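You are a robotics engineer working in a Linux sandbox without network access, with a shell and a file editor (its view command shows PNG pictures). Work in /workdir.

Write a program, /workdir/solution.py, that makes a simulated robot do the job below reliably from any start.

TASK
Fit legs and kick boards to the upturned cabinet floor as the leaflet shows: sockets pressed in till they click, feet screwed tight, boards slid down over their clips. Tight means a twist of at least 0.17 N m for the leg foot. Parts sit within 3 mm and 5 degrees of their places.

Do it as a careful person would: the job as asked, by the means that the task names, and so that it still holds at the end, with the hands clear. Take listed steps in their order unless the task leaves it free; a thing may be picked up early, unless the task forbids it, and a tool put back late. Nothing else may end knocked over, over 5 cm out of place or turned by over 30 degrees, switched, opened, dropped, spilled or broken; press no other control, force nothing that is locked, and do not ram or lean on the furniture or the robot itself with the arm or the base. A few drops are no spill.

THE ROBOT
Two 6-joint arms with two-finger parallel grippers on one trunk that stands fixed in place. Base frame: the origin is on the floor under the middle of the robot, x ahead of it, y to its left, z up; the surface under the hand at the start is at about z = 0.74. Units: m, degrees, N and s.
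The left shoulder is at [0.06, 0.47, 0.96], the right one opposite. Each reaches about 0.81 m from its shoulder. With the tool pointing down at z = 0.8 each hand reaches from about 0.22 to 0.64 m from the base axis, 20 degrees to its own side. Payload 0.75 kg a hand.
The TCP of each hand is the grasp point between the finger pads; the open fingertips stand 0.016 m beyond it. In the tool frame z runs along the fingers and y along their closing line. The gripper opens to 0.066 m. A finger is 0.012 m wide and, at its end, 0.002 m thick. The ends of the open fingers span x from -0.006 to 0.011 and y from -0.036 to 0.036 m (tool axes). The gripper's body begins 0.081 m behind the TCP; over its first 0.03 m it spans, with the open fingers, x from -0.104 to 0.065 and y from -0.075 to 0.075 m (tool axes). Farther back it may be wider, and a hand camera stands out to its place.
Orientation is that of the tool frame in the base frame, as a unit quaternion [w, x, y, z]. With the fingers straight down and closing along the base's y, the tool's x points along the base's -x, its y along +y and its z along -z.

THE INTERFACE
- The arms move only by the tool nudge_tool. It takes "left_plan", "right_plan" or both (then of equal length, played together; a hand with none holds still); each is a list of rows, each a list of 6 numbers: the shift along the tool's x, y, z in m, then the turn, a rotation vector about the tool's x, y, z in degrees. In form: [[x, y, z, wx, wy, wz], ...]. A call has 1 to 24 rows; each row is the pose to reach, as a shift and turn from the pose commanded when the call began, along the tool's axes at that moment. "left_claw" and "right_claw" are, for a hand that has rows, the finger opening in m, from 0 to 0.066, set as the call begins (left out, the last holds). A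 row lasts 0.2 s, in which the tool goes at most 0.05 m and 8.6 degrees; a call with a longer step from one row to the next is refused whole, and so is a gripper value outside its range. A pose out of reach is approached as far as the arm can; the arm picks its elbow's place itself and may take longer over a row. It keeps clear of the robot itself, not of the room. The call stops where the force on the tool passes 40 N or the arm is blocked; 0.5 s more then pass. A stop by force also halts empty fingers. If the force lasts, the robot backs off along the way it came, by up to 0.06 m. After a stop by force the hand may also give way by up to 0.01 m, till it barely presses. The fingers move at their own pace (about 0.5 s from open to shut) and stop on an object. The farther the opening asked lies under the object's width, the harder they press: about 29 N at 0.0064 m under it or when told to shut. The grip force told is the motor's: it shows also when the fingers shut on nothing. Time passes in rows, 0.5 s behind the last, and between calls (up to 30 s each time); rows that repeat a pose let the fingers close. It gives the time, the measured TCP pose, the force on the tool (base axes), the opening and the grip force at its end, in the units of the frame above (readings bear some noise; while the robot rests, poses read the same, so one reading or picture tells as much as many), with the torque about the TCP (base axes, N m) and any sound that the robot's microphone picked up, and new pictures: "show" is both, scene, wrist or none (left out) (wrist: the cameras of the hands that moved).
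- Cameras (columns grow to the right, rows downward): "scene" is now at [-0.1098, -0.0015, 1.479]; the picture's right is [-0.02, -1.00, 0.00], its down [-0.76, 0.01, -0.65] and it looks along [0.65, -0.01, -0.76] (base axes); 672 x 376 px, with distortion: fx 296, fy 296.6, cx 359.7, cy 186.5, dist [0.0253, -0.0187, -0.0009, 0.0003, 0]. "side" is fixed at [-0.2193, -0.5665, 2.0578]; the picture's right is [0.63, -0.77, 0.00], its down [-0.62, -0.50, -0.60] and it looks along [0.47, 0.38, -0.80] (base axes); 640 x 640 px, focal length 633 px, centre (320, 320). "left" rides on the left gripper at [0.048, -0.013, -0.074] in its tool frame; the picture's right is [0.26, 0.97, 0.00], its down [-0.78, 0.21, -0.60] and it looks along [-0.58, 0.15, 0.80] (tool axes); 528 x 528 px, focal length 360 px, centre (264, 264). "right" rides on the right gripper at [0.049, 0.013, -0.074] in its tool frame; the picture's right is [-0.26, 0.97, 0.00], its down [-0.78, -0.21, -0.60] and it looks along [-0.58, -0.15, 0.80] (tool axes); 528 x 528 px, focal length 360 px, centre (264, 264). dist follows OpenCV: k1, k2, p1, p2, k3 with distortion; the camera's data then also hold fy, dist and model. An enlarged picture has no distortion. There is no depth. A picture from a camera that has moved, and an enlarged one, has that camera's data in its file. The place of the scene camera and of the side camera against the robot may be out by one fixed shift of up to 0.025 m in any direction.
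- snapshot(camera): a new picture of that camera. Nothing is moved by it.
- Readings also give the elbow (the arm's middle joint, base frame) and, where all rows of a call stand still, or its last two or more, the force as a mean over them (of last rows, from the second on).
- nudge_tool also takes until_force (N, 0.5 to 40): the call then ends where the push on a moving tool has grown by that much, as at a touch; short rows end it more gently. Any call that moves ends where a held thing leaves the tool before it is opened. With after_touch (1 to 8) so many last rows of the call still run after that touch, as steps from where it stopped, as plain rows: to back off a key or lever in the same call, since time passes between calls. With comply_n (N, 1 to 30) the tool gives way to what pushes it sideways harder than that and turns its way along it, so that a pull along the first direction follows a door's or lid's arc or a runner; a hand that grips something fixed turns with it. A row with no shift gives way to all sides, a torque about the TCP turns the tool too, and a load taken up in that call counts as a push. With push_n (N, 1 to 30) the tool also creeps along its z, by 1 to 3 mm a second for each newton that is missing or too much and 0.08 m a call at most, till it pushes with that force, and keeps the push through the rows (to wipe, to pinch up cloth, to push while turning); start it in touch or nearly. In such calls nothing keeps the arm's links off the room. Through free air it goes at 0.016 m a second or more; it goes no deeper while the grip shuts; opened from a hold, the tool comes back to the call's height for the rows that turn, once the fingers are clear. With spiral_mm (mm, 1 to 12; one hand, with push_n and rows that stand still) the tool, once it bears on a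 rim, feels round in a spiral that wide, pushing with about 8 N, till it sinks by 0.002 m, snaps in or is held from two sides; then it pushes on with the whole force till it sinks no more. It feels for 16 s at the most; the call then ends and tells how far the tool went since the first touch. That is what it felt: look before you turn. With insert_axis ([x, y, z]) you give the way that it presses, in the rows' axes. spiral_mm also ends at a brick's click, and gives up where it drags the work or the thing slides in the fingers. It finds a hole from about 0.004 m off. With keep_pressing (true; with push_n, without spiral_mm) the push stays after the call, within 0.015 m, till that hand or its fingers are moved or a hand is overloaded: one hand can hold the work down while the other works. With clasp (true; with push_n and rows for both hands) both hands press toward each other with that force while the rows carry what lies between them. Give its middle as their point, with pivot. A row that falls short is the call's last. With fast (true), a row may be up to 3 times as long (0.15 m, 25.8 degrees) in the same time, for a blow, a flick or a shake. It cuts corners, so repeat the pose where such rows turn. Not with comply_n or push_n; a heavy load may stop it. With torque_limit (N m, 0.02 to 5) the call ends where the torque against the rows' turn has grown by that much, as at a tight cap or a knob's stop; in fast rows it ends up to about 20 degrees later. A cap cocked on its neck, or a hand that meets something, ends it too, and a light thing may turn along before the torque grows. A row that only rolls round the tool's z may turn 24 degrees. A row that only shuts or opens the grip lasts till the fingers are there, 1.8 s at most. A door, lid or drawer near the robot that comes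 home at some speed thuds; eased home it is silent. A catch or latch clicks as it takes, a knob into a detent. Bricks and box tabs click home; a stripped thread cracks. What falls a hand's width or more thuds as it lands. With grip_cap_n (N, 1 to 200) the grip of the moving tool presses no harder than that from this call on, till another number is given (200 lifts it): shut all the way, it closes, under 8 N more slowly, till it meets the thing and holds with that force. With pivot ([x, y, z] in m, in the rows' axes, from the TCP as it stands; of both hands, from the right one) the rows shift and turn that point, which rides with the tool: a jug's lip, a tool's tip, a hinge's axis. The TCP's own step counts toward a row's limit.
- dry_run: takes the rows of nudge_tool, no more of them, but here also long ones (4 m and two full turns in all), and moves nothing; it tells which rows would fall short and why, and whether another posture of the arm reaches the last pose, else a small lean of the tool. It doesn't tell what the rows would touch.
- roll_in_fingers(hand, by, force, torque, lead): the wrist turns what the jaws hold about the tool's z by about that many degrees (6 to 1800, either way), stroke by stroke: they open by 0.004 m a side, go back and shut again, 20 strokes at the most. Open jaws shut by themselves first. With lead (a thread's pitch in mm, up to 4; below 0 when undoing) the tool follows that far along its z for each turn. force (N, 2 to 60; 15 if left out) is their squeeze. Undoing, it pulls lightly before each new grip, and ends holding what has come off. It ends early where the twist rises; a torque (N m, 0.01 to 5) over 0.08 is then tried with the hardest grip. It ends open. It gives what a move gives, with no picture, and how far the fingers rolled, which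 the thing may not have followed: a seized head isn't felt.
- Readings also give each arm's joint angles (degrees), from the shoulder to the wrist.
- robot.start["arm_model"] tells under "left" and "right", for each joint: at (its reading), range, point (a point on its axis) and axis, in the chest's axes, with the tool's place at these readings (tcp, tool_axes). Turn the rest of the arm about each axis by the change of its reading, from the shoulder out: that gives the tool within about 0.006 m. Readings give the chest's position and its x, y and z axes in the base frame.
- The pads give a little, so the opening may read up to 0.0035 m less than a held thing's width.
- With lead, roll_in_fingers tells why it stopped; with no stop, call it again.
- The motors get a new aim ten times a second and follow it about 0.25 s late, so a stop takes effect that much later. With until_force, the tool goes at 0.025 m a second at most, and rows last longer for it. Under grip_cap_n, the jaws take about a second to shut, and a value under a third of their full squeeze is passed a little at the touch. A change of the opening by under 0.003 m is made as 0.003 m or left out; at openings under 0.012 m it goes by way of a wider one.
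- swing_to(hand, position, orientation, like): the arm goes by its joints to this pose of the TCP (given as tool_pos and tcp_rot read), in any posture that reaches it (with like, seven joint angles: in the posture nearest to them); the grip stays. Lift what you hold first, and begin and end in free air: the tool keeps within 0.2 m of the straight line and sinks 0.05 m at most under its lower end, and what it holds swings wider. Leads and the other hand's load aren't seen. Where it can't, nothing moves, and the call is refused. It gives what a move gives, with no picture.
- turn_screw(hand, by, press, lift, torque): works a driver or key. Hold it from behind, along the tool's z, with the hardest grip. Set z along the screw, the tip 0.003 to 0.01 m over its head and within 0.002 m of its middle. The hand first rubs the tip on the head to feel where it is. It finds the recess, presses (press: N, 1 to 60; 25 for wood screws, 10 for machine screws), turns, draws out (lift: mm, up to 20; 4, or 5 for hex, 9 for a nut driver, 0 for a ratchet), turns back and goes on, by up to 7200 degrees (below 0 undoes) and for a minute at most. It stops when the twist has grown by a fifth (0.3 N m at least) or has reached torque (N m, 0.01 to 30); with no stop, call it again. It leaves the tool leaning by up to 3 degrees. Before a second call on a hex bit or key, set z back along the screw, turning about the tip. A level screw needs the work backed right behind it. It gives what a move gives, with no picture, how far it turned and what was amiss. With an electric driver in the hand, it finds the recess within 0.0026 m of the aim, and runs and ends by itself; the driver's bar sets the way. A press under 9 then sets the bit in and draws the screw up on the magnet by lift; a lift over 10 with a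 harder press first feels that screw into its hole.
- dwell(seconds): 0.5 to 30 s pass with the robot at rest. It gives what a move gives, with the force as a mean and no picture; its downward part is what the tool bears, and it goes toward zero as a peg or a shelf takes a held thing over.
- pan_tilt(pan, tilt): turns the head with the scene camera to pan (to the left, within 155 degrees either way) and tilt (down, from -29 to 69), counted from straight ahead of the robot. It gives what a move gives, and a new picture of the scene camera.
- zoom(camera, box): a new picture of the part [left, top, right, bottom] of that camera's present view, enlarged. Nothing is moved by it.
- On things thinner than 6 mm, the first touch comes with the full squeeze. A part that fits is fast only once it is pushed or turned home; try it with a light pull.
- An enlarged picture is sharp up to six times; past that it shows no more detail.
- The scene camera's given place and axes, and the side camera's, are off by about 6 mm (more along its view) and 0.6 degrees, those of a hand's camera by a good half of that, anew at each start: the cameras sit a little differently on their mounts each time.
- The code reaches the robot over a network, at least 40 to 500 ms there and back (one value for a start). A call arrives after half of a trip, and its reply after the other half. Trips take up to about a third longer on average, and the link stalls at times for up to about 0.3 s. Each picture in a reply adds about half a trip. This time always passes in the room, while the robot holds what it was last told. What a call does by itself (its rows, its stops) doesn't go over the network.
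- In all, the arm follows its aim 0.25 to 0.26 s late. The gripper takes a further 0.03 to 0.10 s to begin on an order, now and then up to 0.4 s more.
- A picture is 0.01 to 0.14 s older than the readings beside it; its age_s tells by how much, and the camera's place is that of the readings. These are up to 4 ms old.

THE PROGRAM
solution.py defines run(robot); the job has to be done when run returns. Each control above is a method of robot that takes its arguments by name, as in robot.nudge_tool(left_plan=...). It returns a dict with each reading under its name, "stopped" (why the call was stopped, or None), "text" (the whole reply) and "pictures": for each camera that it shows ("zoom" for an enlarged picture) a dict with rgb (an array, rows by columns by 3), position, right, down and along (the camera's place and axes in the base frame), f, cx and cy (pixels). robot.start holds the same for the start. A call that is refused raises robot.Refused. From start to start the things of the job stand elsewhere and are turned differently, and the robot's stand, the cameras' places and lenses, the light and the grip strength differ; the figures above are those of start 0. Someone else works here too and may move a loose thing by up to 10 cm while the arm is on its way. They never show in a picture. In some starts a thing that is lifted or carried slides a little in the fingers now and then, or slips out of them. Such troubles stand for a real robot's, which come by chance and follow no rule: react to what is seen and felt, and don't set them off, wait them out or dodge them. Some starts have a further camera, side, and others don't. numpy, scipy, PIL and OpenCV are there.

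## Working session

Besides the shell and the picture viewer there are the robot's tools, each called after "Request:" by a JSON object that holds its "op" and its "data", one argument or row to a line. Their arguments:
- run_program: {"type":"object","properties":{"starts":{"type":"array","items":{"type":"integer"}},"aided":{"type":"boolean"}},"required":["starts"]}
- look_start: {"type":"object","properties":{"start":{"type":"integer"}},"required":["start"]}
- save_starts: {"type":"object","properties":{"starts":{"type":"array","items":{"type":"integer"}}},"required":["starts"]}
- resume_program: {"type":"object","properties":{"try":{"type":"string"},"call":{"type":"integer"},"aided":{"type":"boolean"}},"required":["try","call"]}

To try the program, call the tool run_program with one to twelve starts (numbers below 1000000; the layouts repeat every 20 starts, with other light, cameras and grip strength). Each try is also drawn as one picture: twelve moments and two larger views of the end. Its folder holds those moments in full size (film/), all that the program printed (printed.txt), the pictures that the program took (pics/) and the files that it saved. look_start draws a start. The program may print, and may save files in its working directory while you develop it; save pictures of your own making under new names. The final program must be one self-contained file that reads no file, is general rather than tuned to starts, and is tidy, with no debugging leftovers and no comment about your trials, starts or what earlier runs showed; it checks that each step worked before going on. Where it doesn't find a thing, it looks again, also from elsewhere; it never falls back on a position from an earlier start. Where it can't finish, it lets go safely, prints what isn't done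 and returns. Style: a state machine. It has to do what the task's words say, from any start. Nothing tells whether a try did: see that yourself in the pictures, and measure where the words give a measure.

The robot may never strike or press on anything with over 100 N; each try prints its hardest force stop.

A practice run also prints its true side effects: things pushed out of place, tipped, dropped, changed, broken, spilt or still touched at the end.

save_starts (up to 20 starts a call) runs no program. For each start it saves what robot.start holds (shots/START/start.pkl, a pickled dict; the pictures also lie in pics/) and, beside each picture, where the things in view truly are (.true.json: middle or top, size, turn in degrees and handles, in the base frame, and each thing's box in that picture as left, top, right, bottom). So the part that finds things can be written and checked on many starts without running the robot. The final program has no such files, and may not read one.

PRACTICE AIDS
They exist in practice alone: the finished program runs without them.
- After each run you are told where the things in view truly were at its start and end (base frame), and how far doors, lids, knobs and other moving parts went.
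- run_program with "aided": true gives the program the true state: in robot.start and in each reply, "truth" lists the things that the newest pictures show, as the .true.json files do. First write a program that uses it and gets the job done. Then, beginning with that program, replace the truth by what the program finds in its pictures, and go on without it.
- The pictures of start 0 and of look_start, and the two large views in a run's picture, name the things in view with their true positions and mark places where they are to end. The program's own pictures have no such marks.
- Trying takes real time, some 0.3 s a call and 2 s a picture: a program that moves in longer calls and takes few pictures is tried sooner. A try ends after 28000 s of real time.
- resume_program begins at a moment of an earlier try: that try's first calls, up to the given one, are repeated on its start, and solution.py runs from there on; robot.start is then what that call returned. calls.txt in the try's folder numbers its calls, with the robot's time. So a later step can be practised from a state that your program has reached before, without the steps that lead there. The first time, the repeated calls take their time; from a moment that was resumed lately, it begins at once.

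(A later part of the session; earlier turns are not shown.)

```bash
cd /workdir && cat src/p1_base.py src/p2_shapes.py
```

```text
"""Fit legs, kick boards and corner trim to an upturned cabinet floor.

The floor's hole pattern calibrates the head camera and both arms. Every part is
then found, measured again from the hand, gripped, measured in the fingers, set
in its place and checked. Poses are 4x4 matrices in the base frame; lengths are
in metres and angles in radians unless a name or a helper says otherwise.
"""
import functools
import itertools
from dataclasses import dataclass, field

import cv2
import numpy as np
from scipy.optimize import least_squares
from scipy.spatial import ConvexHull
from scipy.spatial.transform import Rotation

MM = 1e-3
DEG = np.pi / 180
BENCH_Z = 0.74
UP = np.array([0.0, 0.0, 1.0])


# ---------------------------------------------------------------- poses

def pose(position=(0, 0, 0), rotation=None):
    out = np.eye(4)
    out[:3, 3] = position
    if rotation is not None:
        out[:3, :3] = rotation
    return out


def shift(x=0.0, y=0.0, z=0.0):
    return pose((x, y, z))


def axis_turn(axis, angle):
    """Rotation matrices about a coordinate axis, for one angle or an array."""
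    angle = np.asarray(angle, float)
    i, j = (axis + 1) % 3, (axis + 2) % 3
    out = np.zeros(angle.shape + (3, 3))
    out[..., axis, axis] = 1
    out[..., i, i] = out[..., j, j] = np.cos(angle)
    out[..., j, i] = np.sin(angle)
    out[..., i, j] = -out[..., j, i]
    return out


def turn(axis, degrees):
    return pose(rotation=axis_turn("xyz".index(axis), degrees * DEG))


def inverse(frame):
    out = np.zeros_like(frame)
    back = np.swapaxes(frame[..., :3, :3], -1, -2)
    out[..., :3, :3] = back
    out[..., :3, 3] = -(back @ frame[..., :3, 3:])[..., 0]
    out[..., 3, 3] = 1
    return out


def apply(frame, points):
    return points @ np.swapaxes(frame[..., :3, :3], -1, -2) + frame[..., None, :3, 3]


def step_pose(step):
    """The pose for a shift and a rotation vector."""
    return pose(step[:3], cv2.Rodrigues(np.asarray(step[3:], float))[0])


def pose_step(frame):
    """The shift and the rotation vector of a pose."""
    return np.concatenate([frame[..., :3, 3], Rotation.from_matrix(frame[..., :3, :3]).as_rotvec()], -1)


def gap(a, b):
    """Distance and angle between two poses."""
    step = pose_step(inverse(a) @ b)
    return np.linalg.norm(step[:3]), np.linalg.norm(step[3:])


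def blend(a, b, share):
    return a @ step_pose(pose_step(inverse(a) @ b) * share)


def heading(frame):
    return np.arctan2(frame[1, 0], frame[0, 0])


def unit(vectors):
    return vectors / np.maximum(np.linalg.norm(vectors, axis=-1, keepdims=True), 1e-12)


def quaternion_pose(position, wxyz):
    return pose(position, Rotation.from_quat(np.roll(wxyz, -1)).as_matrix())


TOOL_DOWN = turn("y", 180)


class Trouble(Exception):
    """A step did not work out."""
# ---------------------------------------------------------------- shapes

class Hulls:
    """Convex solids, each kept as its bounding planes."""

    def __init__(self, clouds):
        self.clouds = [np.asarray(cloud, float) for cloud in clouds]
        planes = [np.unique(ConvexHull(cloud).equations.round(8), axis=0) for cloud in self.clouds]
        self.firsts = np.cumsum([0] + [len(one) for one in planes[:-1]])
        planes = np.concatenate(planes)
        self.normals, self.levels = planes[:, :3].T, planes[:, 3]
        self.corners = np.concatenate(self.clouds)
        self.low, self.high = self.corners.min(0), self.corners.max(0)
        self.middle = (self.low + self.high) / 2
        self.radius = np.linalg.norm(self.corners - self.middle, axis=1).max()

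    def distance(self, points):
        """A lower bound of each point's distance; negative inside."""
        return np.maximum.reduceat(points @ self.normals + self.levels, self.firsts, -1).min(-1)

    def hides(self, points, eye, margin=0.0):
        """Whether a solid, grown by the margin, lies between each point and the eye."""
        heights = points @ self.normals + self.levels - margin
        rates = (eye - points) @ self.normals
        rates[abs(rates) < 1e-12] = 1e-12
        shares = -heights / rates
        enter = np.maximum.reduceat(np.where(rates < 0, shares, 0), self.firsts, -1)
        leave = np.minimum.reduceat(np.where(rates > 0, shares, 1), self.firsts, -1)
        return (np.maximum(enter, 0) < np.minimum(leave, 1)).any(-1)


@dataclass
class Prism:
    """An upright prism over a counter-clockwise outline."""
    outline: np.ndarray
    bottom: float
    top: float
    round: bool = False

    def corners(self):
        return np.array([[x, y, z] for x, y in self.outline for z in (self.bottom, self.top)])

    def edges(self, spacing):
        """Rows of a point on an edge, the two faces' normals, and whether the edge is smooth."""
        following = np.roll(self.outline, -1, 0)
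        normals = unit(np.c_[(following - self.outline)[:, ::-1] * [1, -1], np.zeros(len(following))])
        rows = []
        for k, (one, other) in enumerate(zip(self.outline, following)):
            rows += [np.r_[point, normals[k], sign * UP, 0]
                     for sign, z in ((-1, self.bottom), (1, self.top))
                     for point in along(np.r_[one, z], np.r_[other, z], spacing)]
            rows += [np.r_[point, normals[k - 1], normals[k], self.round]
                     for point in along(np.r_[one, self.bottom], np.r_[one, self.top], spacing)]
        return np.array(rows)


def along(one, other, spacing):
    count = max(1, round(np.linalg.norm(other - one) / spacing))
    return one + (other - one) * (np.arange(count)[:, None] + 0.5) / count


def box(x, y, z):
    """A box from its spans in millimetres; a single number spans both ways."""
    (x0, x1), (y0, y1), (z0, z1) = (np.sort(span if np.ndim(span) else (-span, span)) * MM for span in (x, y, z))
    return Prism(np.array([[x0, y0], [x1, y0], [x1, y1], [x0, y1]]), z0, z1)


def rod(radius, z, x=0.0, y=0.0, sides=16):
    angles = np.arange(sides) * 2 * np.pi / sides
    radius = radius * 2 / (1 + np.cos(np.pi / sides))
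    return Prism((np.c_[np.cos(angles), np.sin(angles)] * radius + [x, y]) * MM, z[0] * MM, z[1] * MM, True)


def tube(inner, outer, z):
    return [box(*spans, z) for sign in (-1, 1)
            for spans in (((sign * inner, sign * outer), outer), (outer, (sign * inner, sign * outer)))]


class Shape(Hulls):
    """A rigid thing made of prisms, with the edges by which it is seen."""

    def __init__(self, prisms, fillet=0.0, rings=(), spacing=2.0):
        super().__init__([prism.corners() for prism in prisms])
        rows = np.concatenate([prism.edges(spacing * MM) for prism in prisms])
        point, one, other = rows[:, :3], rows[:, 3:6], rows[:, 6:9]
        beside, across, beyond = (self.distance(point + 0.05 * MM * unit(way)) < 0
                                  for way in (one - other, other - one, one + other))
        smooth = rows[:, 9] > 0
        convex = ~beyond & (smooth | ~beside & ~across)
        concave = beyond & (beside != across) & ~smooth
        rows[concave & beside, 3:6] *= -1
        rows[concave & across, 6:9] *= -1
        rows = np.c_[rows, convex, convex * ~smooth * fillet * MM][convex | concave]
        for radius, x, y, z in rings:
            angles = np.linspace(0, 2 * np.pi, max(8, round(2 * np.pi * radius / spacing)), endpoint=False)
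            spokes = np.c_[np.cos(angles), np.sin(angles), np.zeros(len(angles))]
            rows = np.r_[rows, [np.r_[(radius * spoke + [x, y, z]) * MM, UP, unit(UP + 0.01 * spoke), 0, 0, 0]
                                for spoke in spokes]]
        _, self.kept = np.unique(rows[:, :3].round(5), axis=0, return_index=True)
        rows = rows[np.sort(self.kept)]
        self.points, self.faces = rows[:, :3], rows[:, 3:9].reshape(-1, 2, 3)
        self.smooth, self.convex, self.fillets = rows[:, 9] > 0, rows[:, 10] > 0, rows[:, 11:]
        self.tangents = unit(np.cross(self.faces[:, 0], self.faces[:, 1]))

    def outline(self, eye):
        """Points and directions of the edges seen from an eye, and which of them are contours."""
        sight = unit(eye - self.points)
        facing = (self.faces @ sight[..., None])[..., 0]
        contour = (facing.prod(1) < 0) & self.convex
        outward = self.faces.sum(1)
        sideways = unit(np.cross(self.tangents, sight))
        sideways *= np.sign((sideways * outward).sum(1, keepdims=True))
        seen = contour | ((facing.min(1) > 0.12) & ~self.smooth)
        seen[seen] = ~self.hides(self.points[seen] + 0.1 * MM * outward[seen], eye)
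        points = self.points + self.fillets * (np.where(contour[:, None], sideways, unit(outward)) - outward)
        return np.flatnonzero(seen), points[seen], sideways[seen], contour[seen]


def finger(side, opening):
    """The corners of a finger's blade and of its root, in the tool's frame."""
    sections = np.array([[16, 1, 4, 0, 2.5], [-3, -6, 11, 1, 7], [-30, -18, 19, 3, 19], [-54, -27, 27, 5, 26],
                         [-62, -27, 27, 5, 28], [-82, -24, 24, 4, 33]]) * MM
    corners = np.array([[[x, side * (opening / 2 + y), z] for x in spans[:2] for y in spans[2:]]
                        for z, *spans in sections])
    return [corners[:4].reshape(-1, 3), corners[3:].reshape(-1, 3)]


@functools.cache
def fingers(opening):
    return Hulls(finger(1, opening) + finger(-1, opening))


def hand_body(side):
    return [part.corners() for part in (box(28, 76, (-106, -79)), box((26, 64), (2 * side, -25 * side), (-99, -75)),
                                        box((-118, -40), 27, (-142, -101)), box((-42, 30), 30, (-215, -90)))]


FLOOR_Z = BENCH_Z + 18 * MM
CORNERS = np.array([[-1, 1, 0], [-1, -1, 0], [1, -1, 0], [1, 1, 0]])
LEGS = CORNERS * [65 * MM, 85 * MM, 0]
HOLES = (LEGS[:, None] + CORNERS * 16 * MM).reshape(-1, 3)


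def board(length, rails):
    strips = [box((x + side * inner, x + side * 13.4), y, (0, 90))
              for x in rails for side in (-1, 1) for inner, y in ((10.8, (0, 4.2)), (4.9, (4.2, 6.7)))]
    return Shape([box(length / 2, (-16, 0), (0, 90))] + strips, 0.4, spacing=2.5)


SOCKET = Shape([box(27, 27, (11, 16))] + tube(15.7, 20.6, (16, 40))
               + [rod(4, (0, 11), 16 * x, 16 * y, 8) for x, y, _ in CORNERS], 1.1)
POST = Shape([box(15, 15, (0, 80))], 0.9, [(11.4, 0, 0, 80)])
CLIP = Shape(tube(15.7, 19, (0, 14)) + [box((19, 32.5), 4, (3, 11)), box((32.5, 35), 10, (0, 14))], 0.7, spacing=1.5)
FOOT = Shape([rod(10, (0, 26)), rod(24.1, (26, 38))], 0.5, [(18.1, 0, 0, 38)])
LONG_BOARD = board(270, (-70, 100))
SHORT_BOARD = board(215, (-72.5, 57.5))
TRIM = Shape([box((-10.6, 7.6), (-10.6, 7.6), (0, 90))]
             + [box(*spans[::way], (0, 90)) for way in (1, -1)
                for spans in (((-10.6, -8.7), (7.6, 17.2)), ((8.7, 10.6), (7.6, 17.2)))], 0.2)
```

```bash
cd /workdir && cat src/p3_vision.py
```

```text
# ---------------------------------------------------------------- pictures

def camera_pose(picture):
    return pose(picture["position"], Rotation.from_matrix(
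        np.array([picture["right"], picture["down"], picture["along"]]).T).as_matrix())


class View:
    """A picture without distortion, and the true pose of its camera."""

    def __init__(self, picture, frame):
        self.rgb, self.frame, self.focal = picture["rgb"], frame, picture["f"]
        self.centre = np.array([picture["cx"], picture["cy"]]) - 0.5
        self.size = np.array(self.rgb.shape[1::-1])
        self.screens, self.grains = [], {}

    def shades(self):
        return np.log(cv2.GaussianBlur(self.rgb.astype(np.float32), (0, 0), 0.7) + 14)

    def grain(self, shrink):
        """The doubled direction of the edges in a shrunk picture, weighted by their clearness."""
        if shrink not in self.grains:
            small = cv2.resize(self.shades, None, fx=1 / shrink, fy=1 / shrink, interpolation=cv2.INTER_AREA)
            dx, dy = (cv2.Scharr(small, -1, *way) / 32 for way in ((1, 0), (0, 1)))
            xx, xy, yy = (dx * dx).sum(2), (dx * dy).sum(2), (dy * dy).sum(2)
            self.grains[shrink] = cv2.GaussianBlur(np.dstack([xx - yy, 2 * xy]) / (xx + yy + 0.1 ** 2)[..., None], (0, 0), 0.7)
        return self.grains[shrink]

    def sample(self, image, pixels):
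        flat = pixels.reshape(-1, pixels.shape[-2], 2).astype(np.float32)
        values = cv2.remap(image, flat, None, cv2.INTER_LINEAR, borderMode=cv2.BORDER_REPLICATE)
        return values.reshape(pixels.shape[:-1] + (-1,))

    def clear(self, points, others=()):
        """Which points are in the picture, and hidden neither by the hand nor by other things."""
        seen = self.shows(self.pixels(points))
        for hulls, frame, margin in [*self.screens, *others]:
            back = inverse(frame)
            seen[seen] = ~hulls.hides(apply(back, points[seen]), apply(back, self.eye[None])[0], margin)
        return seen

    @property
    def eye(self):
        return self.frame[:3, 3]

    def pixels(self, points):
        local = (points - self.eye) @ self.frame[:3, :3]
        return self.focal * local[..., :2] / np.maximum(local[..., 2:], 1e-3) + self.centre

    def shows(self, pixels, margin=2):
        return ((pixels > margin) & (pixels < self.size - 1 - margin)).all(-1)

    def rays(self, pixels):
        flat = (pixels - self.centre) / self.focal
        return np.concatenate([flat, np.ones_like(flat[..., :1])], -1) @ self.frame[:3, :3].T

    def on_level(self, pixels, height):
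        rays = self.rays(pixels)
        return self.eye + rays * (height - self.eye[2]) / rays[..., 2:]


def dark_spots(view):
    """Centres of small dark spots on light wood."""
    grey = cv2.GaussianBlur(view.rgb[..., 0].astype(np.float32), (0, 0), 0.6)
    ground = cv2.morphologyEx(grey, cv2.MORPH_CLOSE, np.ones((25, 25), np.uint8))
    count, labels, stats, _ = cv2.connectedComponentsWithStats((grey < 0.68 * ground).astype(np.uint8))
    spots = []
    for label in range(1, count):
        x, y, w, h, area = stats[label]
        if not (8 <= area <= 500 and area > 0.55 * w * h
                and view.shows(np.array([[x, y], [x + w, y + h]]), 4).all()):
            continue
        window = np.s_[y - 4:y + h + 4, x - 4:x + w + 4]
        spot = (labels[window] == label).astype(np.uint8)
        near = cv2.dilate(spot, np.ones((5, 5), np.uint8)) > 0
        ring = (cv2.dilate(spot, np.ones((9, 9), np.uint8)) > 0) & ~near
        level = np.median(grey[window][ring])
        weights = np.clip((0.95 * level - grey[window]) / (0.45 * level), 0, 1) * near
        if grey[window][ring].min() > 0.85 * level and weights.sum() > 3:
            spots.append((np.mgrid[window] * weights).sum((1, 2))[::-1] / weights.sum())
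    return np.reshape(spots, (-1, 2))


def find_holes(view, least=11):
    """The camera's pose in the floor's frame, from the floor's sixteen holes; else None."""
    spots = dark_spots(view)
    if len(spots) < least:
        return None
    seen = view.on_level(spots, FLOOR_Z)[:, :2]
    pattern = HOLES[:, :2] @ axis_turn(2, np.arange(-21, 22, 3) * DEG)[:, :2, :2]
    guesses = (pattern[:, None] - pattern[:, :, None])[:, :, None] + seen[:, None]
    guesses = guesses.reshape(-1, len(HOLES), 2)
    misses = np.linalg.norm(guesses[:, :, None] - seen, axis=-1).min(2)
    for guess in guesses[np.argsort(np.minimum(misses, 14 * MM).sum(1))[:12]]:
        for limit in (13 * MM, 8 * MM, 5 * MM):
            distances = np.linalg.norm(guess[:, None] - seen, axis=-1)
            nearest, hit = distances.argmin(1), distances.min(1) < limit
            plane = np.c_[HOLES[:, :2], np.ones(len(HOLES))]
            guess = plane @ np.linalg.lstsq(plane[hit], seen[nearest[hit]])[0]
        if len(set(nearest[hit])) < least:
            continue
        flat = (spots[nearest[hit]] - view.centre) / view.focal
        _, spin, place = cv2.solvePnP(HOLES[hit], flat, np.eye(3), None, flags=cv2.SOLVEPNP_IPPE)
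        spin, place = cv2.solvePnPRefineLM(HOLES[hit], flat, np.eye(3), None, spin, place)
        floor = step_pose(np.r_[place.ravel(), spin.ravel()])
        local = apply(floor, HOLES[hit])
        if abs(local[:, :2] / local[:, 2:] - flat).max() * view.focal < 0.6:
            return inverse(floor)
    return None


class Trace:
    """A shape's edges in one view, each with the steps of colour that lie across it."""

    def __init__(self, view, shape, frame, reach, others=()):
        index, points, sideways, contour = shape.outline(apply(inverse(frame), view.eye[None])[0])
        seen = view.clear(apply(frame, points), others)
        self.view, self.index, self.points, self.contour = view, index[seen], points[seen], contour[seen]
        if not seen.any():
            return
        world = apply(frame, self.points)
        self.pixels = view.pixels(world)
        ways = unit(view.pixels(world + MM * shape.tangents[self.index] @ frame[:3, :3].T) - self.pixels)
        self.normals = ways[:, ::-1] * [1, -1]
        across = ((view.pixels(world + MM * sideways[seen] @ frame[:3, :3].T) - self.pixels) * self.normals).sum(1)
        self.normals *= np.where(across < 0, -1, 1)[:, None]
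        self.scale = view.focal / np.median((world - view.eye) @ view.frame[:3, 2])
        steps = np.arange(-round(reach * self.scale) - 3, round(reach * self.scale) + 4)
        line = self.pixels[:, None] + steps[:, None] * self.normals[:, None]
        spread = max(1.0, 0.5 * MM * self.scale)
        profile = np.mean([view.sample(view.shades, line + k * spread * ways[:, None]) for k in (-1, 0, 1)], 0)
        slope = np.linalg.norm(profile[:, 2:] - profile[:, :-2], axis=-1) / 2
        before, here, after = slope[:, :-2], slope[:, 1:-1], slope[:, 2:]
        self.places = steps[2:-2] + np.clip((after - before) / np.maximum(4 * here - 2 * (before + after), 1e-6), -1, 1)
        self.strengths = (here > before) * (here >= after) * here ** 2 / (here ** 2 + 0.06 ** 2)

    def misses(self, frame):
        return ((self.view.pixels(apply(frame, self.points)) - self.pixels) * self.normals).sum(1)

    def pull(self, frame, blur):
        """For each edge point, the way in metres to the likeliest step, and its weight."""
        gaps = self.places - self.misses(frame)[:, None]
        likely = self.strengths * np.exp(-0.5 * (gaps / max(blur * self.scale, 0.7)) ** 2)
        best = np.arange(len(gaps)), likely.argmax(1)
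        return gaps[best] / self.scale, likely[best]


def edge_scores(view, shape, frame, shifts, coarse=MM, others=(), most=160):
    """How well the picture's edges suit a shape moved by each of these shifts."""
    index, points, _, contour = shape.outline(apply(inverse(frame), view.eye[None])[0])
    points = apply(frame, points)
    chosen = np.flatnonzero(view.clear(points, others))
    chosen = chosen[::len(chosen) // most + 1]
    if len(chosen) < 10:
        return np.zeros(len(shifts))
    points, trust = points[chosen], np.where(contour[chosen], 1.0, 0.5)
    ways = unit(view.pixels(points + MM * shape.tangents[index[chosen]] @ frame[:3, :3].T) - view.pixels(points))
    wanted = -np.c_[ways[:, 0] ** 2 - ways[:, 1] ** 2, 2 * ways.prod(1)] * trust[:, None] / trust.sum()
    shrink = max(1, round(coarse * view.focal / np.linalg.norm(points.mean(0) - view.eye)))
    local, moves = ((points - view.eye) @ view.frame[:3, :3]).astype(np.float32), shifts @ view.frame[:3, :3]
    local = local + moves.astype(np.float32)[:, None]
    pixels = local[..., :2] / local[..., 2:] * np.float32(view.focal / shrink) + np.float32((view.centre + 0.5) / shrink - 0.5)
    return view.sample(view.grain(shrink), pixels).reshape(len(shifts), -1) @ wanted.ravel()


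def disc(radius, step):
    """Level shifts on a grid within a radius."""
    ticks = np.arange(-(radius // step), radius // step + 1) * step
    shifts = np.array([[x, y, 0] for x in ticks for y in ticks])
    return shifts[np.linalg.norm(shifts, axis=1) <= radius]


def spun(frame, centre, spin):
    """A pose turned about a point by a turn given in the base's axes."""
    return pose(centre) @ spin @ pose(-centre) @ frame


def search_shape(shape, frame, views, radius, angles=(0,), others=(), step=1.2 * MM):
    """The best suited pose among level shifts and turns of a first guess."""
    shifts, centre, best = disc(radius, step), apply(frame, shape.middle[None])[0], (-np.inf, frame)
    for angle in angles:
        turned = spun(frame, centre, turn("z", angle))
        scores = np.mean([edge_scores(view, shape, turned, shifts, step, others) for view in views], 0)
        if scores.max() > best[0]:
            best = scores.max(), pose(shifts[scores.argmax()]) @ turned
    return best[1], best[0]


LEVEL = (0, 1, 5)
FREE = (0, 1, 2, 3, 4, 5)


def fit_shape(shape, frame, views, free=LEVEL, blurs=(2.0, 1.0, 0.5, 0.3), others=(), slack=(5 * MM, 6 * DEG)):
    """Move a shape onto its edges in the views; give its pose and the share of edges found."""
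    basis = np.eye(6)[list(free)]
    middle = pose(apply(frame, shape.middle[None])[0])
    stiffness = np.diag((0.3 * MM / (basis @ np.repeat(slack, 3))) ** 2)
    values, start, share = np.zeros(len(basis)), inverse(middle) @ frame, 0.0

    def moved(values):
        return middle @ step_pose(values @ basis) @ start

    for blur in np.array(blurs) * MM:
        traces = [Trace(view, shape, moved(values), 2.5 * blur, others) for view in views]
        traces = [trace for trace in traces if len(trace.index) > 5]
        if not traces:
            return frame, 0.0
        rates = np.concatenate([np.array([trace.misses(moved(values + 1e-5 * step)) for step in np.eye(len(basis))]).T
                                / (1e-5 * trace.scale) for trace in traces])
        trust = np.concatenate([np.where(trace.contour, 1.0, 0.5) for trace in traces])
        for _ in range(4):
            gaps, weights = np.concatenate([trace.pull(moved(values), blur) for trace in traces], 1)
            weighted = rates.T * weights * trust
            values = values + np.linalg.solve(weighted @ rates + stiffness, weighted @ gaps - stiffness @ values)
        share = np.average(weights, weights=trust)
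    return moved(values), share
```

```bash
cd /workdir && cat src/p4_arm.py src/p5_calib.py
```

```text
# ---------------------------------------------------------------- arms

UPPER_ARM = np.array([0.06, 0.0, 0.30])
FOREARM = 0.30
HAND_LENGTH = 0.1997
FLANGE = axis_turn(1, np.pi / 2)
JOINT_LOW = np.array([-170, -98, 24, -168, 12, -168]) * DEG
JOINT_HIGH = np.array([170, 66, 172, 168, 121, 168]) * DEG
OPEN = 0.066


def chain(shoulder, joints):
    """Tool poses, and each joint's point and axis, for joint angles (..., 6)."""
    joints = np.asarray(joints, float)
    links = (None, None, UPPER_ARM, np.array([FOREARM, 0, 0]), None, None)
    point = np.broadcast_to(shoulder, joints.shape[:-1] + (3,))
    frame, points, axes = np.eye(3), [], []
    for k, axis in enumerate((2, 1, 1, 0, 1, 0)):
        if links[k] is not None:
            point = point + frame @ links[k]
        frame = frame @ axis_turn(axis, joints[..., k] - (np.pi / 2 if k == 2 else 0))
        points.append(point)
        axes.append(frame[..., axis])
    tool = np.zeros(joints.shape[:-1] + (4, 4))
    tool[..., :3, :3] = frame @ FLANGE
    tool[..., :3, 3] = point + HAND_LENGTH * frame[..., 0]
    tool[..., 3, 3] = 1
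    return tool, np.stack(points, -2), np.stack(axes, -2)


def joints_for(shoulder, tool):
    """Elbow-up joint angles for tool poses (..., 4, 4); NaN where out of reach."""
    wrist = tool[..., :3, 3] - HAND_LENGTH * tool[..., :3, 2] - shoulder
    upper, crank = np.linalg.norm(UPPER_ARM), np.arctan2(UPPER_ARM[0], UPPER_ARM[2])
    cosine = ((wrist ** 2).sum(-1) - upper ** 2 - FOREARM ** 2) / (2 * upper * FOREARM)
    bend = np.arccos(np.where(abs(cosine) < 1, cosine, np.nan))
    waist = np.arctan2(wrist[..., 1], wrist[..., 0])
    lift = (np.arctan2(np.hypot(wrist[..., 0], wrist[..., 1]), wrist[..., 2]) - crank
            - np.arctan2(FOREARM * np.sin(bend), upper + FOREARM * cosine))
    forearm = axis_turn(2, waist) @ axis_turn(1, lift + bend + crank - np.pi / 2)
    rest = np.swapaxes(forearm, -1, -2) @ tool[..., :3, :3] @ FLANGE.T
    return np.stack([waist, lift, bend + crank,
                     np.arctan2(rest[..., 1, 0], -rest[..., 2, 0]),
                     np.arccos(np.clip(rest[..., 0, 0], -1, 1)),
                     np.arctan2(rest[..., 0, 1], rest[..., 0, 2])], -1)


class Arm:
    """One arm: calibrated kinematics, and control that makes up for sag and friction."""

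    STIFFNESS = np.array([90.0, 160.0, 130.0, 25.0, 25.0, 12.0])
    TOLERANCE = np.array([0.025, 0.03, 0.04, 0.07, 0.06, 0.12]) * DEG

    def __init__(self, robot, side):
        self.robot, self.side = robot, side
        self.sign = 1 if side == "left" else -1
        self.mirror = np.array([-self.sign, 1, 1, -self.sign, 1, -self.sign])
        start = robot.start
        self.shoulder = np.array(start["arm_model"][side]["point"][1]) + [0, 0, 0.96]
        self.offsets, self.base = np.zeros(6), np.eye(4)
        self.read(start)
        self.given_mount = inverse(self.tool) @ camera_pose(start["pictures"][side])
        self.mount = self.given_mount
        self.lens, self.finger_margin = start["pictures"][side], 2.5 * MM
        self.aim = self.joints.copy()
        self.edge_shift = np.zeros((2, 6))
        self.sense = np.zeros(6)
        self.sounds = []
        self.rest = self.solve(shift(0.25, 0.55 * self.sign, 1.05) @ TOOL_DOWN)

    def read_tool(self, reply):
        return quaternion_pose(reply[self.side + "_tool_pos"], reply[self.side + "_tcp_rot"])

    def read(self, reply):
        """Take in a reply, merging its rounded readings into fine joint angles."""
        rough = np.delete(reply[self.side + "_joint angles"], 2) * DEG * self.mirror
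        tool, points, axes = chain(self.shoulder, rough)
        told = self.read_tool(reply)
        elbow_rate = np.cross(axes, points[2] - points).T * [1, 1, 0, 0, 0, 0]
        rates = np.r_[np.cross(axes, tool[:3, 3] - points).T, elbow_rate, axes.T, np.eye(6)]
        errors = np.r_[told[:3, 3] - tool[:3, 3], reply[self.side + "_elbow"] - points[2],
                       pose_step(told @ inverse(tool))[3:], np.zeros(6)]
        weights = np.repeat([7.0, 3.5, 1.0, 1.0, 1.0], 3)
        self.joints = rough + np.linalg.lstsq(rates * weights[:, None], errors * weights)[0]
        self.force = np.array(reply[self.side + "_ft_force"])
        self.moment = np.array(reply[self.side + "_moment"])
        self.opening = reply[self.side + "_finger_gap"]
        self.grip = reply[self.side + "_grasp_force"]

    def tool_at(self, joints):
        return self.base @ chain(self.shoulder, joints + self.offsets)[0]

    @property
    def tool(self):
        return self.tool_at(self.joints)

    def look(self, box=None):
        """A picture from the hand's camera, whole or a box of it enlarged."""
        if box is None:
            picture = self.robot.snapshot(camera=self.side)["pictures"][self.side]
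        else:
            picture = self.robot.zoom(camera=self.side, box=box)["pictures"]["zoom"]
        joints = joints_for(self.shoulder, camera_pose(picture) @ inverse(self.given_mount))
        if abs(joints - self.joints).max() < 3 * DEG:
            self.joints = joints
        return self.view_from(self.tool, self.opening, picture)

    def view_from(self, tool, opening, picture=None):
        view = View(picture or self.lens, tool @ self.mount)
        view.screens = [(fingers(round(opening, 3)), tool, self.finger_margin)]
        return view

    def solve(self, tool):
        """Joint readings that put the tool truly at these poses; NaN where none do."""
        joints = joints_for(self.shoulder, inverse(self.base) @ tool) - self.offsets
        within = ((joints > JOINT_LOW) & (joints < JOINT_HIGH)).all(-1, keepdims=True)
        return np.where(within, joints, np.nan)

    def gravity(self, joints):
        tool, points, axes = chain(self.shoulder, joints)
        masses = ((0.8, 0.3 * points[1] + 0.7 * points[2], 2), (0.7, (points[2] + points[3]) / 2, 3),
                  (0.9, points[3] + tool[:3, :3] @ [-0.015, 0, 0.09], 6))
        torque = np.zeros(6)
        for mass, centre, count in masses:
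            torque[:count] += (np.cross(centre - points, -9.81 * mass * UP) * axes).sum(1)[:count]
        return torque

    def edges(self, joints):
        """How far the aim must lead each joint to move it backward, and forward."""
        torque = self.gravity(joints)
        sag = -np.array([0, 0.16, 0.14, 0.65, 0.55, 0]) * torque
        friction = np.array([0.24, 0.14, 0.5, 0.18, 0.2, 0.3]) + [0, 0.08, 0, 0, 0, 0] * abs(torque)
        return np.array([sag - friction, sag + friction]) * DEG + self.edge_shift

    def lead(self, joints, sense):
        back, forth = self.edges(joints)
        return (back + forth) / 2 + sense * (forth - back) / 2

    def yield_to(self, joints, force, point, moment=(0, 0, 0)):
        """The extra aim that makes the hand exert this force at a point, and this moment."""
        _, points, axes = chain(self.shoulder, joints + self.offsets)
        return (np.cross(axes, point - points) @ force + axes @ moment) / self.STIFFNESS

    def swing(self, joints):
        """Go to these joints by the robot's own planner, which also resets the aim."""
        aim = joints + self.lead(joints, 0)
        tool = chain(self.shoulder, aim)[0]
        reply = self.robot.swing_to(
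            hand=self.side, position=tool[:3, 3].tolist(),
            orientation=np.roll(Rotation.from_matrix(tool[:3, :3]).as_quat(), 1).tolist(),
            like=np.insert(aim * self.mirror / DEG, 2, 0).tolist())
        self.aim, self.sense = aim, np.zeros(6)
        self.read(reply)

    def rows_to(self, aims):
        """Split a path of joint aims into steps that a row can take."""
        rows, last = [], self.aim
        for aim in aims:
            for count in itertools.count(1):
                between = np.linspace(last, aim, count + 1)
                tools = chain(self.shoulder, between)[0]
                steps = pose_step(inverse(tools[:-1]) @ tools[1:])
                if np.linalg.norm(steps.reshape(-1, 2, 3) / [[0.046], [7.4 * DEG]], axis=2).max() < 1:
                    break
            rows += list(between[1:])
            last = aim
        return np.array(rows)

    def send(self, aims, claw=None, **options):
        """Play joint aims as rows of the tool's motion."""
        rows = self.rows_to(aims)
        if claw is not None:
            options[self.side + "_claw"] = float(np.clip(claw, 0, OPEN))
        while len(rows):
            steps = pose_step(inverse(chain(self.shoulder, self.aim)[0]) @ chain(self.shoulder, rows[:24])[0])
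            steps[:, 3:] /= DEG
            count = np.argmax(np.r_[np.linalg.norm(steps[:, 3:], axis=1) > 100, True])
            reply = self.robot.nudge_tool(**{self.side + "_plan": steps[:count].tolist()}, **options)
            self.aim, rows = rows[count - 1], rows[count:]
            self.read(reply)
            self.last = reply
            if reply["stopped"]:
                raise Trouble(f"the {self.side} arm was stopped: {reply['stopped']}")

    def follow(self, path, claw=None, extra=0.0):
        """Run along a path of joint readings, leading each joint the way it moves."""
        aims, last = [], self.joints
        for joints in path:
            moving = abs(joints - last) > self.TOLERANCE
            self.sense = np.where(moving, np.sign(joints - last), self.sense)
            last = np.where(moving, joints, last)
            aims.append(joints + self.lead(joints, self.sense) + extra)
        self.send(aims, claw)

    def line(self, goal, step=8 * MM, start=None):
        """Joint readings along a straight line of the tool."""
        start = self.tool if start is None else start
        distance, angle = gap(start, goal)
        count = int(max(distance / step, angle / (step * 3))) + 1
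        path = self.solve(np.array([blend(start, goal, (k + 1) / count) for k in range(count)]))
        if np.isnan(path).any():
            raise Trouble(f"the {self.side} arm cannot reach that far")
        return path

    def learn(self, before, goal):
        """Note from the last free move how far the aim has to lead each joint."""
        moved = (self.joints - before) * self.sense > self.TOLERANCE / 2
        wanting = (goal - self.joints) * self.sense > self.TOLERANCE
        lead = self.aim - self.joints + self.sense * (wanting & ~moved) * 0.06 * DEG
        for row, sense in enumerate((-1, 1)):
            seen = (self.sense == sense) & (moved | wanting)
            self.edge_shift[row] += seen * (lead - self.edges(self.joints)[row])
        self.edge_shift = np.clip(self.edge_shift, -0.7 * DEG, 0.7 * DEG)

    def trim(self, goal, within=0.3 * MM, tries=10, point=(0, 0, 0)):
        """Work the joints in free air until a point of the hand is at its goal."""
        wanted = self.tool_at(goal) @ pose(point)
        for _ in range(tries):
            distance, angle = gap(self.tool @ pose(point), wanted)
            if distance < within and angle < max(0.25 * DEG, within / 0.1):
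                break
            before, error = self.joints, goal - self.joints
            active = abs(error) > self.TOLERANCE
            self.sense = np.where(active, np.sign(error), self.sense)
            aim = np.where(active, goal - 0.15 * error + self.lead(goal, self.sense), self.aim)
            self.send([aim])
            self.learn(before, np.where(active, goal, self.joints))
        return gap(self.tool @ pose(point), wanted)[0]
# ---------------------------------------------------------------- calibration

class Head:
    """The scene camera, set to look over the bench."""

    def __init__(self, robot):
        self.robot = robot
        picture = robot.pan_tilt(pan=0, tilt=52)["pictures"]["scene"]
        self.correction = np.eye(4)
        self.whole = View(picture, camera_pose(picture))

    def look(self, points):
        """An enlarged picture that takes in these points."""
        pixels = self.whole.pixels(np.asarray(points))
        size = self.whole.size
        half = np.clip((np.ptp(pixels, axis=0) / size).max(), 1 / 6, 1) * size / 2
        middle = np.clip((pixels.min(0) + pixels.max(0)) / 2, half, size - half)
        box = np.r_[middle - half, middle + half].round().astype(int).tolist()
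        picture = self.robot.zoom(camera="scene", box=box)["pictures"]["zoom"]
        return View(picture, self.correction @ camera_pose(picture))

    def settle(self, given, true):
        self.correction = true @ inverse(given) @ self.correction
        self.whole.frame = true @ inverse(given) @ self.whole.frame


def level_pose(x, y, z, angle):
    return pose((x, y, z), axis_turn(2, angle))


def sight_floor(head):
    """The head camera's pose as given, and its pose in the floor's frame."""
    for x, y in itertools.product((0.48, 0.58, 0.40), (-0.05, -0.2, 0.1)):
        view = head.look([x, y, FLOOR_Z] + CORNERS * [0.2, 0.3, 0])
        camera = find_holes(view, least=9)
        if camera is not None:
            closer = head.look(apply(view.frame @ inverse(camera), HOLES * 1.35))
            better = find_holes(closer, least=9)
            return view.frame, camera if better is None else better
    raise Trouble("the cabinet floor was not found")


def calibration_joints(arm, floor, count):
    """Well spread postures in which the hand's camera sees the floor's holes from on high."""
    random = np.random.default_rng(0)
    draws = random.uniform((-150, -60, -25, 0.22, -0.1, -0.15), (50, 28, 25, 0.42, 0.45, 0.15), (6000, 6))
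    tools = np.tile(np.eye(4), (len(draws), 1, 1))
    tools[:, :3, :3] = Rotation.from_euler("ZYX", draws[:, :3] * [arm.sign, 1, 1], degrees=True).as_matrix()
    tools = tools @ TOOL_DOWN
    sight = arm.mount[:3, 3] + draws[:, 3:4] * unit(np.c_[draws[:, 5], -draws[:, 4], np.ones(len(draws))] @ arm.mount[:3, :3].T)
    tools[:, :3, 3] = floor[:3, 3] - (tools[:, :3, :3] @ sight[..., None])[..., 0]
    joints = arm.solve(tools)
    usable = (joints[:, 2] > 36 * DEG) & (tools[:, 2, 3] > 0.92) & (abs(tools[:, 0, 3] - 0.42) < 0.2)
    usable &= unit((tools @ arm.mount)[:, :3, 3] - floor[:3, 3])[:, 2] > 0.62
    holes = apply(floor, HOLES * 1.15)
    shown = np.array([arm.view_from(tool, OPEN).clear(holes).sum() for tool in tools[usable]])
    joints = joints[usable][shown >= min(14, np.sort(shown)[-3 * count])]
    chosen, scale = [joints[0]], joints.std(0)
    while len(chosen) < count:
        spread = np.linalg.norm((joints[:, None] - chosen) / scale, axis=-1).min(1)
        chosen.append(joints[spread.argmax()])
    return sorted(chosen, key=lambda one: one[5])


def fit_calibration(arms, sights, floor):
    """Set each arm's joint offsets and camera mount; give the floor's pose and the misfit."""
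    def misfits(values):
        floor = level_pose(values[0], values[1], FLOOR_Z, values[2])
        out = [0.3 * (values[:2] - rough[:2, 3]) / 0.03]
        for arm, own in zip(arms, values[3:].reshape(-1, 17)):
            arm.offsets, arm.mount = own[:6], arm.given_mount @ step_pose(own[6:12])
            arm.base = pose(arm.shoulder) @ step_pose(np.r_[own[12:], 0]) @ pose(-arm.shoulder)
            out.append(0.3 * own / np.repeat([0.05, 0.003, 0.006, 0.003, 0.0015, 0.003], [6, 3, 3, 2, 1, 2]))
            if sights[arm.side]:
                joints, cameras = map(np.array, zip(*sights[arm.side]))
                steps = pose_step(inverse(floor @ cameras) @ arm.tool_at(joints) @ arm.mount)
                out.append((steps / np.repeat([MM, DEG / 3], 3)).ravel())
        return np.concatenate(out)

    rough = floor
    start = np.r_[floor[:2, 3], heading(floor), np.zeros(17 * len(arms))]
    values = least_squares(misfits, start, x_scale=0.01, loss="soft_l1").x
    return level_pose(values[0], values[1], FLOOR_Z, values[2]), np.sqrt(np.mean(misfits(values) ** 2))


def calibrate(head, arms, count=12):
    """Calibrate both arms and the head on the floor's holes; give the floor's pose."""
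    given, camera = sight_floor(head)
    floor, sights = given @ inverse(camera), {arm.side: [] for arm in arms}
    for arm in arms:
        unread = []
        for joints in calibration_joints(arm, floor, count):
            arm.follow([joints] * 3, claw=OPEN)
            view = arm.look()
            unread.append((arm.joints, view))
            for joints, view in unread[::-1]:
                view.frame = arm.tool_at(joints) @ arm.mount
                seen = find_holes(view, least=10)
                if seen is not None:
                    sights[arm.side].append((joints, seen))
                    unread = [one for one in unread if one[1] is not view]
                    floor, misfit = fit_calibration(arms, sights, floor)
        arm.follow([arm.rest])
        if len(sights[arm.side]) < 5:
            raise Trouble(f"the {arm.side} hand's camera did not make out the floor's holes")
    head.settle(given, floor @ camera)
    head.sights, head.misfit = sights, misfit
    return floor
```

```bash
cd /workdir && cat build.py dev_rec.py xlib.py exp11.py exp12.py dv.py reach.py tools.py exp9.py
```

```text
"""python3 build.py            -> solution.py (final)
   python3 build.py exp.py ... -> solution.py with recorder and the extra files
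   python3 build.py lib        -> lib.py (for offline work)"""
import glob, sys
text = '\n\n'.join(open(f).read().strip('\n') + '\n' for f in sorted(glob.glob('/workdir/src/p*.py')))
open('/workdir/lib.py', 'w').write(text)
if sys.argv[1:] != ['lib']:
    if sys.argv[1:]:
        text += ''.join('\n\n' + open(f).read() for f in ['/workdir/dev_rec.py'] + sys.argv[1:])
    compile(text, 'solution.py', 'exec')
    open('/workdir/solution.py', 'w').write(text)
import pickle as _pk, time as _tm, traceback as _tb
np.set_printoptions(precision=2, suppress=True, linewidth=170)
class Recorder:
    def __init__(s, robot):
        s._r = robot; s.start = robot.start; s.Refused = robot.Refused; s.log = []; s.tag = ''; s.t0 = _tm.time(); s.truth = {}; s.out = open('o.txt', 'w')
    def __getattr__(s, name):
        f = getattr(s._r, name)
        def call(**k):
            r = f(**k)
            s.log.append(dict(name=name, tag=s.tag, args=k, reply=r))
            return r
        return call
    def say(s, *a):
        print(f'[{len(s.log)}]', *a, file=s.out, flush=True)
    def save(s, **more):
        _pk.dump(dict(start=s.start, log=s.log, **more), open('log.pkl', 'wb'))
def startup(robot):
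    arms = [Arm(robot, 'left'), Arm(robot, 'right')]
    for a in arms: a.swing(a.rest)
    head = Head(robot); floor = calibrate(head, arms)
    robot.say('floor', floor[:3, 3] * 1e3, heading(floor) / DEG, 'misfit', head.misfit, [len(v) for v in head.sights.values()], [a.offsets / DEG for a in arms], [pose_step(inverse(a.given_mount) @ a.mount) * 1e3 for a in arms])
    return arms, head, floor
KIND={'leg socket':(SOCKET,0),'leg post':(POST,0),'kick board clip':(CLIP,270),'leg foot':(FOOT,0),'corner trim':(TRIM,90),'long kick board':(LONG_BOARD,0),'short kick board':(SHORT_BOARD,0)}
def true_pose(t):
    S,k=KIND[t['name']]; return S,level_pose(*t['centre'],(t['yaw']+k)*DEG)@pose(-S.middle)
def overlay(v,items,others=()):
    I=np.clip((v.rgb/255.)**.7*255,0,255).astype(np.uint8)
    for shape,frame in items:
        i,p,s,c=shape.outline(apply(inverse(frame),v.eye[None])[0]); w=apply(frame,p); ok=v.clear(w,others)
        for q,cc in zip(v.pixels(w[ok]),c[ok]): cv2.circle(I,tuple((q*16).astype(int)),14,(0,255,0) if cc else (255,0,255),-1,cv2.LINE_AA,4)
    return I
def shot(robot,v,items,others=()):
    cv2.imwrite(f'v{len(robot.log):04d}.jpg',overlay(v,items,others)[...,::-1])
def mmdeg(T): return pose_step(T)*np.repeat([1e3,1/DEG],3)
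def extra(r): return [l for l in r['text'].split('\n') if not l.startswith(('left','right','chest','head','time'))]
def grip_pose(point, yaw, tilt): return pose(np.array(point) * MM) @ turn('z', yaw) @ turn('y', -tilt) @ TOOL_DOWN
def look_at(a, points, margin=.012):
    v = a.view_from(a.tool, a.opening); p = v.pixels(points); m = margin * v.focal / np.linalg.norm(points.mean(0) - v.eye)
    half = np.clip(np.ptp(p, axis=0).max() / 2 + m, 44, 264); c = np.clip((p.min(0) + p.max(0)) / 2, half, 528 - half)
    return a.look(np.r_[c - half, c + half].round().astype(int).tolist())
def pick(robot, a, S, f, G, width=OPEN):
    hover = shift(z=.045) @ f @ G
    a.follow([a.solve(shift(z=.08) @ hover)], claw=width); a.follow(a.line(hover, .03)); a.trim(a.solve(hover), 2 * MM, 1)
    v = look_at(a, apply(f, S.corners)); g, s = search_shape(S, f, [v], .008); g, sh = fit_shape(S, g, [v], blurs=(1, .5, .3)); shot(robot, v, [(S, g)])
    robot.say('seen', mmdeg(inverse(f) @ g), round(s, 2), round(sh, 2))
    a.follow(a.line(g @ G, .012)); e = a.trim(a.solve(g @ G), 1.2 * MM, 4); robot.say('at grasp', mmdeg(inverse(g @ G) @ a.tool))
    held = inverse(a.tool) @ g; a.send([a.aim] * 4, claw=0); robot.say('shut', a.opening, a.grip, mmdeg(inverse(g @ G) @ a.tool), extra(a.last))
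    a.follow(a.line(shift(z=.04) @ a.tool, .015)); return in_hand(robot, a, S, held)
def in_hand(robot, a, S, held, others=()):
    v = look_at(a, apply(a.tool @ held, S.corners)); f = a.tool @ held
    g, s = search_shape(S, f, [v], .004, others=others); g, sh = fit_shape(S, g, [v], FREE, (1.5, 1, .5, .3, .2), others); shot(robot, v, [(S, g)])
    robot.say('in hand', mmdeg(inverse(f) @ g), round(sh, 2)); return inverse(a.tool) @ g
def press(a, tool, newtons, rows=3, moment=(0, 0, 0), side=(0, 0, 0)):
    q = a.solve(tool); a.send([q + a.lead(q, a.sense) + a.yield_to(q, -newtons * UP + side, tool[:3, 3], np.array(moment))] * rows)
def run(robot):
    robot = Recorder(robot)
    try:
        (a, b), head, floor = startup(robot)
        f = level_pose(.335, .252, .74, -4 * DEG); held = pick(robot, a, SOCKET, f, grip_pose((0, 0, 34), 0, 0))
        seat = floor @ pose(LEGS[0]) @ shift(z=-.011)
        a.follow([a.solve(shift(z=.04) @ seat @ inverse(held))])
        def err(): return mmdeg(inverse(seat) @ a.tool @ held)
        for dx, dy in ((0, 0), (1.5, 0), (0, -2), (3, 0)):
            T = shift(dx * MM, dy * MM, .015) @ seat @ inverse(held)
            a.follow(a.line(T, .008)); n = len(robot.log); a.trim(a.solve(T), .4 * MM, 8); robot.say('TRY', dx, dy, 'hover', err(), len(robot.log) - n)
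            held = in_hand(robot, a, SOCKET, held)
            a.follow(a.line(shift(z=-.005) @ T, .002)); robot.say('  down', err(), a.force)
            for F in (2, 4, 6):
                press(a, shift(z=-.005) @ T, F); robot.say('  press', F, err(), a.force, extra(a.last))
            if dx == 3: break
            a.follow(a.line(shift(z=.012) @ T, .005))
        in_hand(robot, a, SOCKET, held)
        r = robot.nudge_tool(left_plan=[[0] * 6] * 3, push_n=20, spiral_mm=4); a.read(r); robot.say('spiral', err(), a.force, r['time_s'], r['stopped'], extra(r))
        held = in_hand(robot, a, SOCKET, held); robot.say(err())
        r = robot.nudge_tool(left_plan=[[0] * 6] * 3, left_claw=.066); a.read(r); robot.say('open', err(), a.force, extra(r))
        a.swing(a.solve(shift(z=.06) @ a.tool)); v = head.look(apply(seat, SOCKET.corners)); shot(robot, v, [(SOCKET, seat)])
    except Exception:
        print(_tb.format_exc()[-700:])
    robot.save()
def run(robot):
    robot=Recorder(robot)
    a=Arm(robot,'left'); b=Arm(robot,'right'); b.swing(b.rest)
    try:
      for T in (shift(.42,.13,.93)@TOOL_DOWN, shift(.58,.12,.93)@turn('y',-32)@TOOL_DOWN, shift(.42,-.04,.93)@turn('z',-90)@turn('y',-28)@TOOL_DOWN):
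        q=a.solve(T); d=a.solve(shift(z=.01)@T)-q; robot.say('posture',q/DEG,'up10',d/DEG)
        for mode in('vert','slow','all','allslow'):
            a.swing(a.solve(shift(z=.02)@T)); corr=np.zeros(6); E=[]
            sense=np.where(d>0,-1.,1.)
            for k in range(9):
                if mode in('vert','slow'):
                    s=np.where(abs(d)>.15*DEG,sense,0); top=q+d*.8
                    aims=[top+a.lead(q,-s)]*2+[q+d*h+a.lead(q,s) for h in((.4,0,0) if mode=='vert' else(.75,.6,.45,.3,.15,0,0))]
                else:
                    back=-sense*np.maximum(abs(d)*.8,np.array([.3,.4,.7,.7,.7,.8])*DEG)
                    aims=[q+back+a.lead(q,-sense)]*2+[q+back*h+a.lead(q,sense) for h in((.5,0,0) if mode=='all' else(.8,.6,.4,.2,0,0))]
                a.send([x+corr for x in aims]); E.append(mmdeg(pose(-T[:3,3])@a.tool@inverse(pose(rotation=T[:3,:3]))))
                if k>=2: corr+=(q-a.joints)*(1 if k==2 else .6)
            E=np.array(E); robot.say(mode); robot.say('  x',E[:,0]); robot.say('  y',E[:,1]); robot.say('  rz',E[:,5],'z rms',E[3:,2].std().round(2),'tilt',E[3:,3:5].std().round(2))
    except Exception:
        print(_tb.format_exc()[-700:])
    robot.save()
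from lib import *
import pickle
from tools import grid
np.set_printoptions(precision=2, suppress=True, linewidth=170)
def load(run):
    D=pickle.load(open(f'/workdir/runs/{run}/views.pkl','rb')); out=[]
    for d in D['views']:
        v=View(d,d['frame']); v.d=d; v.tag=d['tag']; out.append(v)
    return out,D['cal']
def fingers(v,m=1.0*MM):
    if 'gap' in v.d and v.tag!='hand': v.screens=[(Hulls(finger(1,v.d['gap'])+finger(-1,v.d['gap'])),v.d['tool'],m)]
def draw(v,items,k=1,others=()):
    I=cv2.resize(np.clip((v.rgb/255.)**.7*255,0,255).astype(np.uint8),None,fx=k,fy=k,interpolation=cv2.INTER_CUBIC)
    for shape,frame in items:
        i,p,s,c=shape.outline(apply(inverse(frame),v.eye[None])[0]); w=apply(frame,p); ok=v.clear(w,others)
        for q,cc in zip(v.pixels(w[ok]),c[ok]): cv2.circle(I,tuple((((q+.5)*k-.5)*16).astype(int)),16,(0,255,0) if cc else (255,0,255),-1,cv2.LINE_AA,4)
    return I
KIND={'leg socket':(SOCKET,0),'leg post':(POST,0),'kick board clip':(CLIP,270),'leg foot':(FOOT,0),'corner trim':(TRIM,90),'long kick board':(LONG_BOARD,0),'short kick board':(SHORT_BOARD,0)}
def true_pose(t):
    S,k=KIND[t['name']]; return S,level_pose(*t['centre'],(t['yaw']+k)*DEG)@pose(-S.middle)
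from dv import *
import json,glob
PAD=np.array([2.5,0,6])*MM
def ok(sh,T,lo=24):
    q=joints_for(sh,T)/DEG
    return (q[...,2]>lo)&(q[...,1]<67)&(abs(q[...,3])<168)&(abs(q[...,5])<168)&(q[...,4]<121)
for s in range(20):
    th={}
    for f in glob.glob(f'shots/{s}/pics/*.true.json'):
        for t in json.load(open(f))['things']: th[(t['name'],tuple(t['centre']))]=t
    out=[]
    for t in th.values():
        if t['tilt']>5: out.append(f"TILT {t['name']} {t['centre']} {t['tilt']} yaw {t['yaw']}"); continue
        S,f=true_pose(t); n=t['name'].split()[-1]; z={'socket':28,'post':66,'clip':9,'foot':32,'trim':76,'board':76}[n]; mx={'socket':58,'clip':50,'foot':60}.get(n,75)
        best=None
        for mis in(0,10,20,30,45):
            for sh in([.06,.47,.96],[.06,-.47,.96]):
                Y=range(0,360,15) if n=='foot' else (0,180) if n=='board' else(0,90,180,270)
                for y in Y:
                    for m in{mis,-mis}:
                        tl=np.arange(-40,mx+1,2.5); T=f@shift(z=z*MM)@turn('z',y+m)@np.array([turn('y',-a) for a in tl])@TOOL_DOWN@pose(-PAD); k=ok(np.array(sh),T)
                        if k.any() and(best is None or abs(tl[k]).min()<best[1]): best=(mis,abs(tl[k]).min())
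            if best: break
        r=min(np.hypot(t['centre'][0]-.06,t['centre'][1]-y) for y in(.47,-.47))
        if best is None or best[0] or best[1]>35: out.append(f"{t['name'].split()[0] if n=='board' else n} {t['centre'][:2]} r{r:.3f} yaw{t['yaw']:.0f} mis,tilt={best and (best[0],float(best[1]))}")
    print(s,len(th),'; '.join(out))
import numpy as np, cv2, json, sys
from PIL import Image
def grid(files, cols, out, scale=1.0):
    ims=[np.array(Image.open(f).convert('RGB')) if isinstance(f,str) else f for f in files]
    ims=[cv2.resize(i,None,fx=scale,fy=scale,interpolation=cv2.INTER_CUBIC if scale>1 else cv2.INTER_AREA) if scale!=1 else i for i in ims]
    h=max(i.shape[0] for i in ims); w=max(i.shape[1] for i in ims)
    rows=(len(ims)+cols-1)//cols
    G=np.zeros((rows*h,cols*w,3),np.uint8)
    for k,i in enumerate(ims):
        G[(k//cols)*h:(k//cols)*h+i.shape[0],(k%cols)*w:(k%cols)*w+i.shape[1]]=i
    Image.fromarray(G).save(out)
if __name__=='__main__':
    grid(sys.argv[4:],int(sys.argv[1]),sys.argv[3],float(sys.argv[2]))
def keep(views, tag, v, **more):
    views.append(dict(tag=tag, rgb=v.rgb, frame=v.frame, f=v.focal, cx=v.centre[0] + .5, cy=v.centre[1] + .5, **more))
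def run(robot):
    robot = Recorder(robot); views = []
    try:
        arms, head, floor = startup(robot)
        for x0, x1 in ((.22, .56), (.5, .88)):
            for y in (.48, .16, -.16, -.48):
                keep(views, 'tile', head.look([[x, y + dy, z] for x in (x0, x1) for dy in (-.21, .21) for z in (.74, .83)]), truth=robot.log[-1]['reply'].get('truth'))
        keep(views, 'leaf', head.look(apply(floor, np.array([[.3, -.17, 0], [.36, .17, .26]]))))
    except Exception:
        print(_tb.format_exc()[-500:])
    _pk.dump(dict(views=views, cal=robot.__dict__.get('cal')), open('views.pkl', 'wb'))
```

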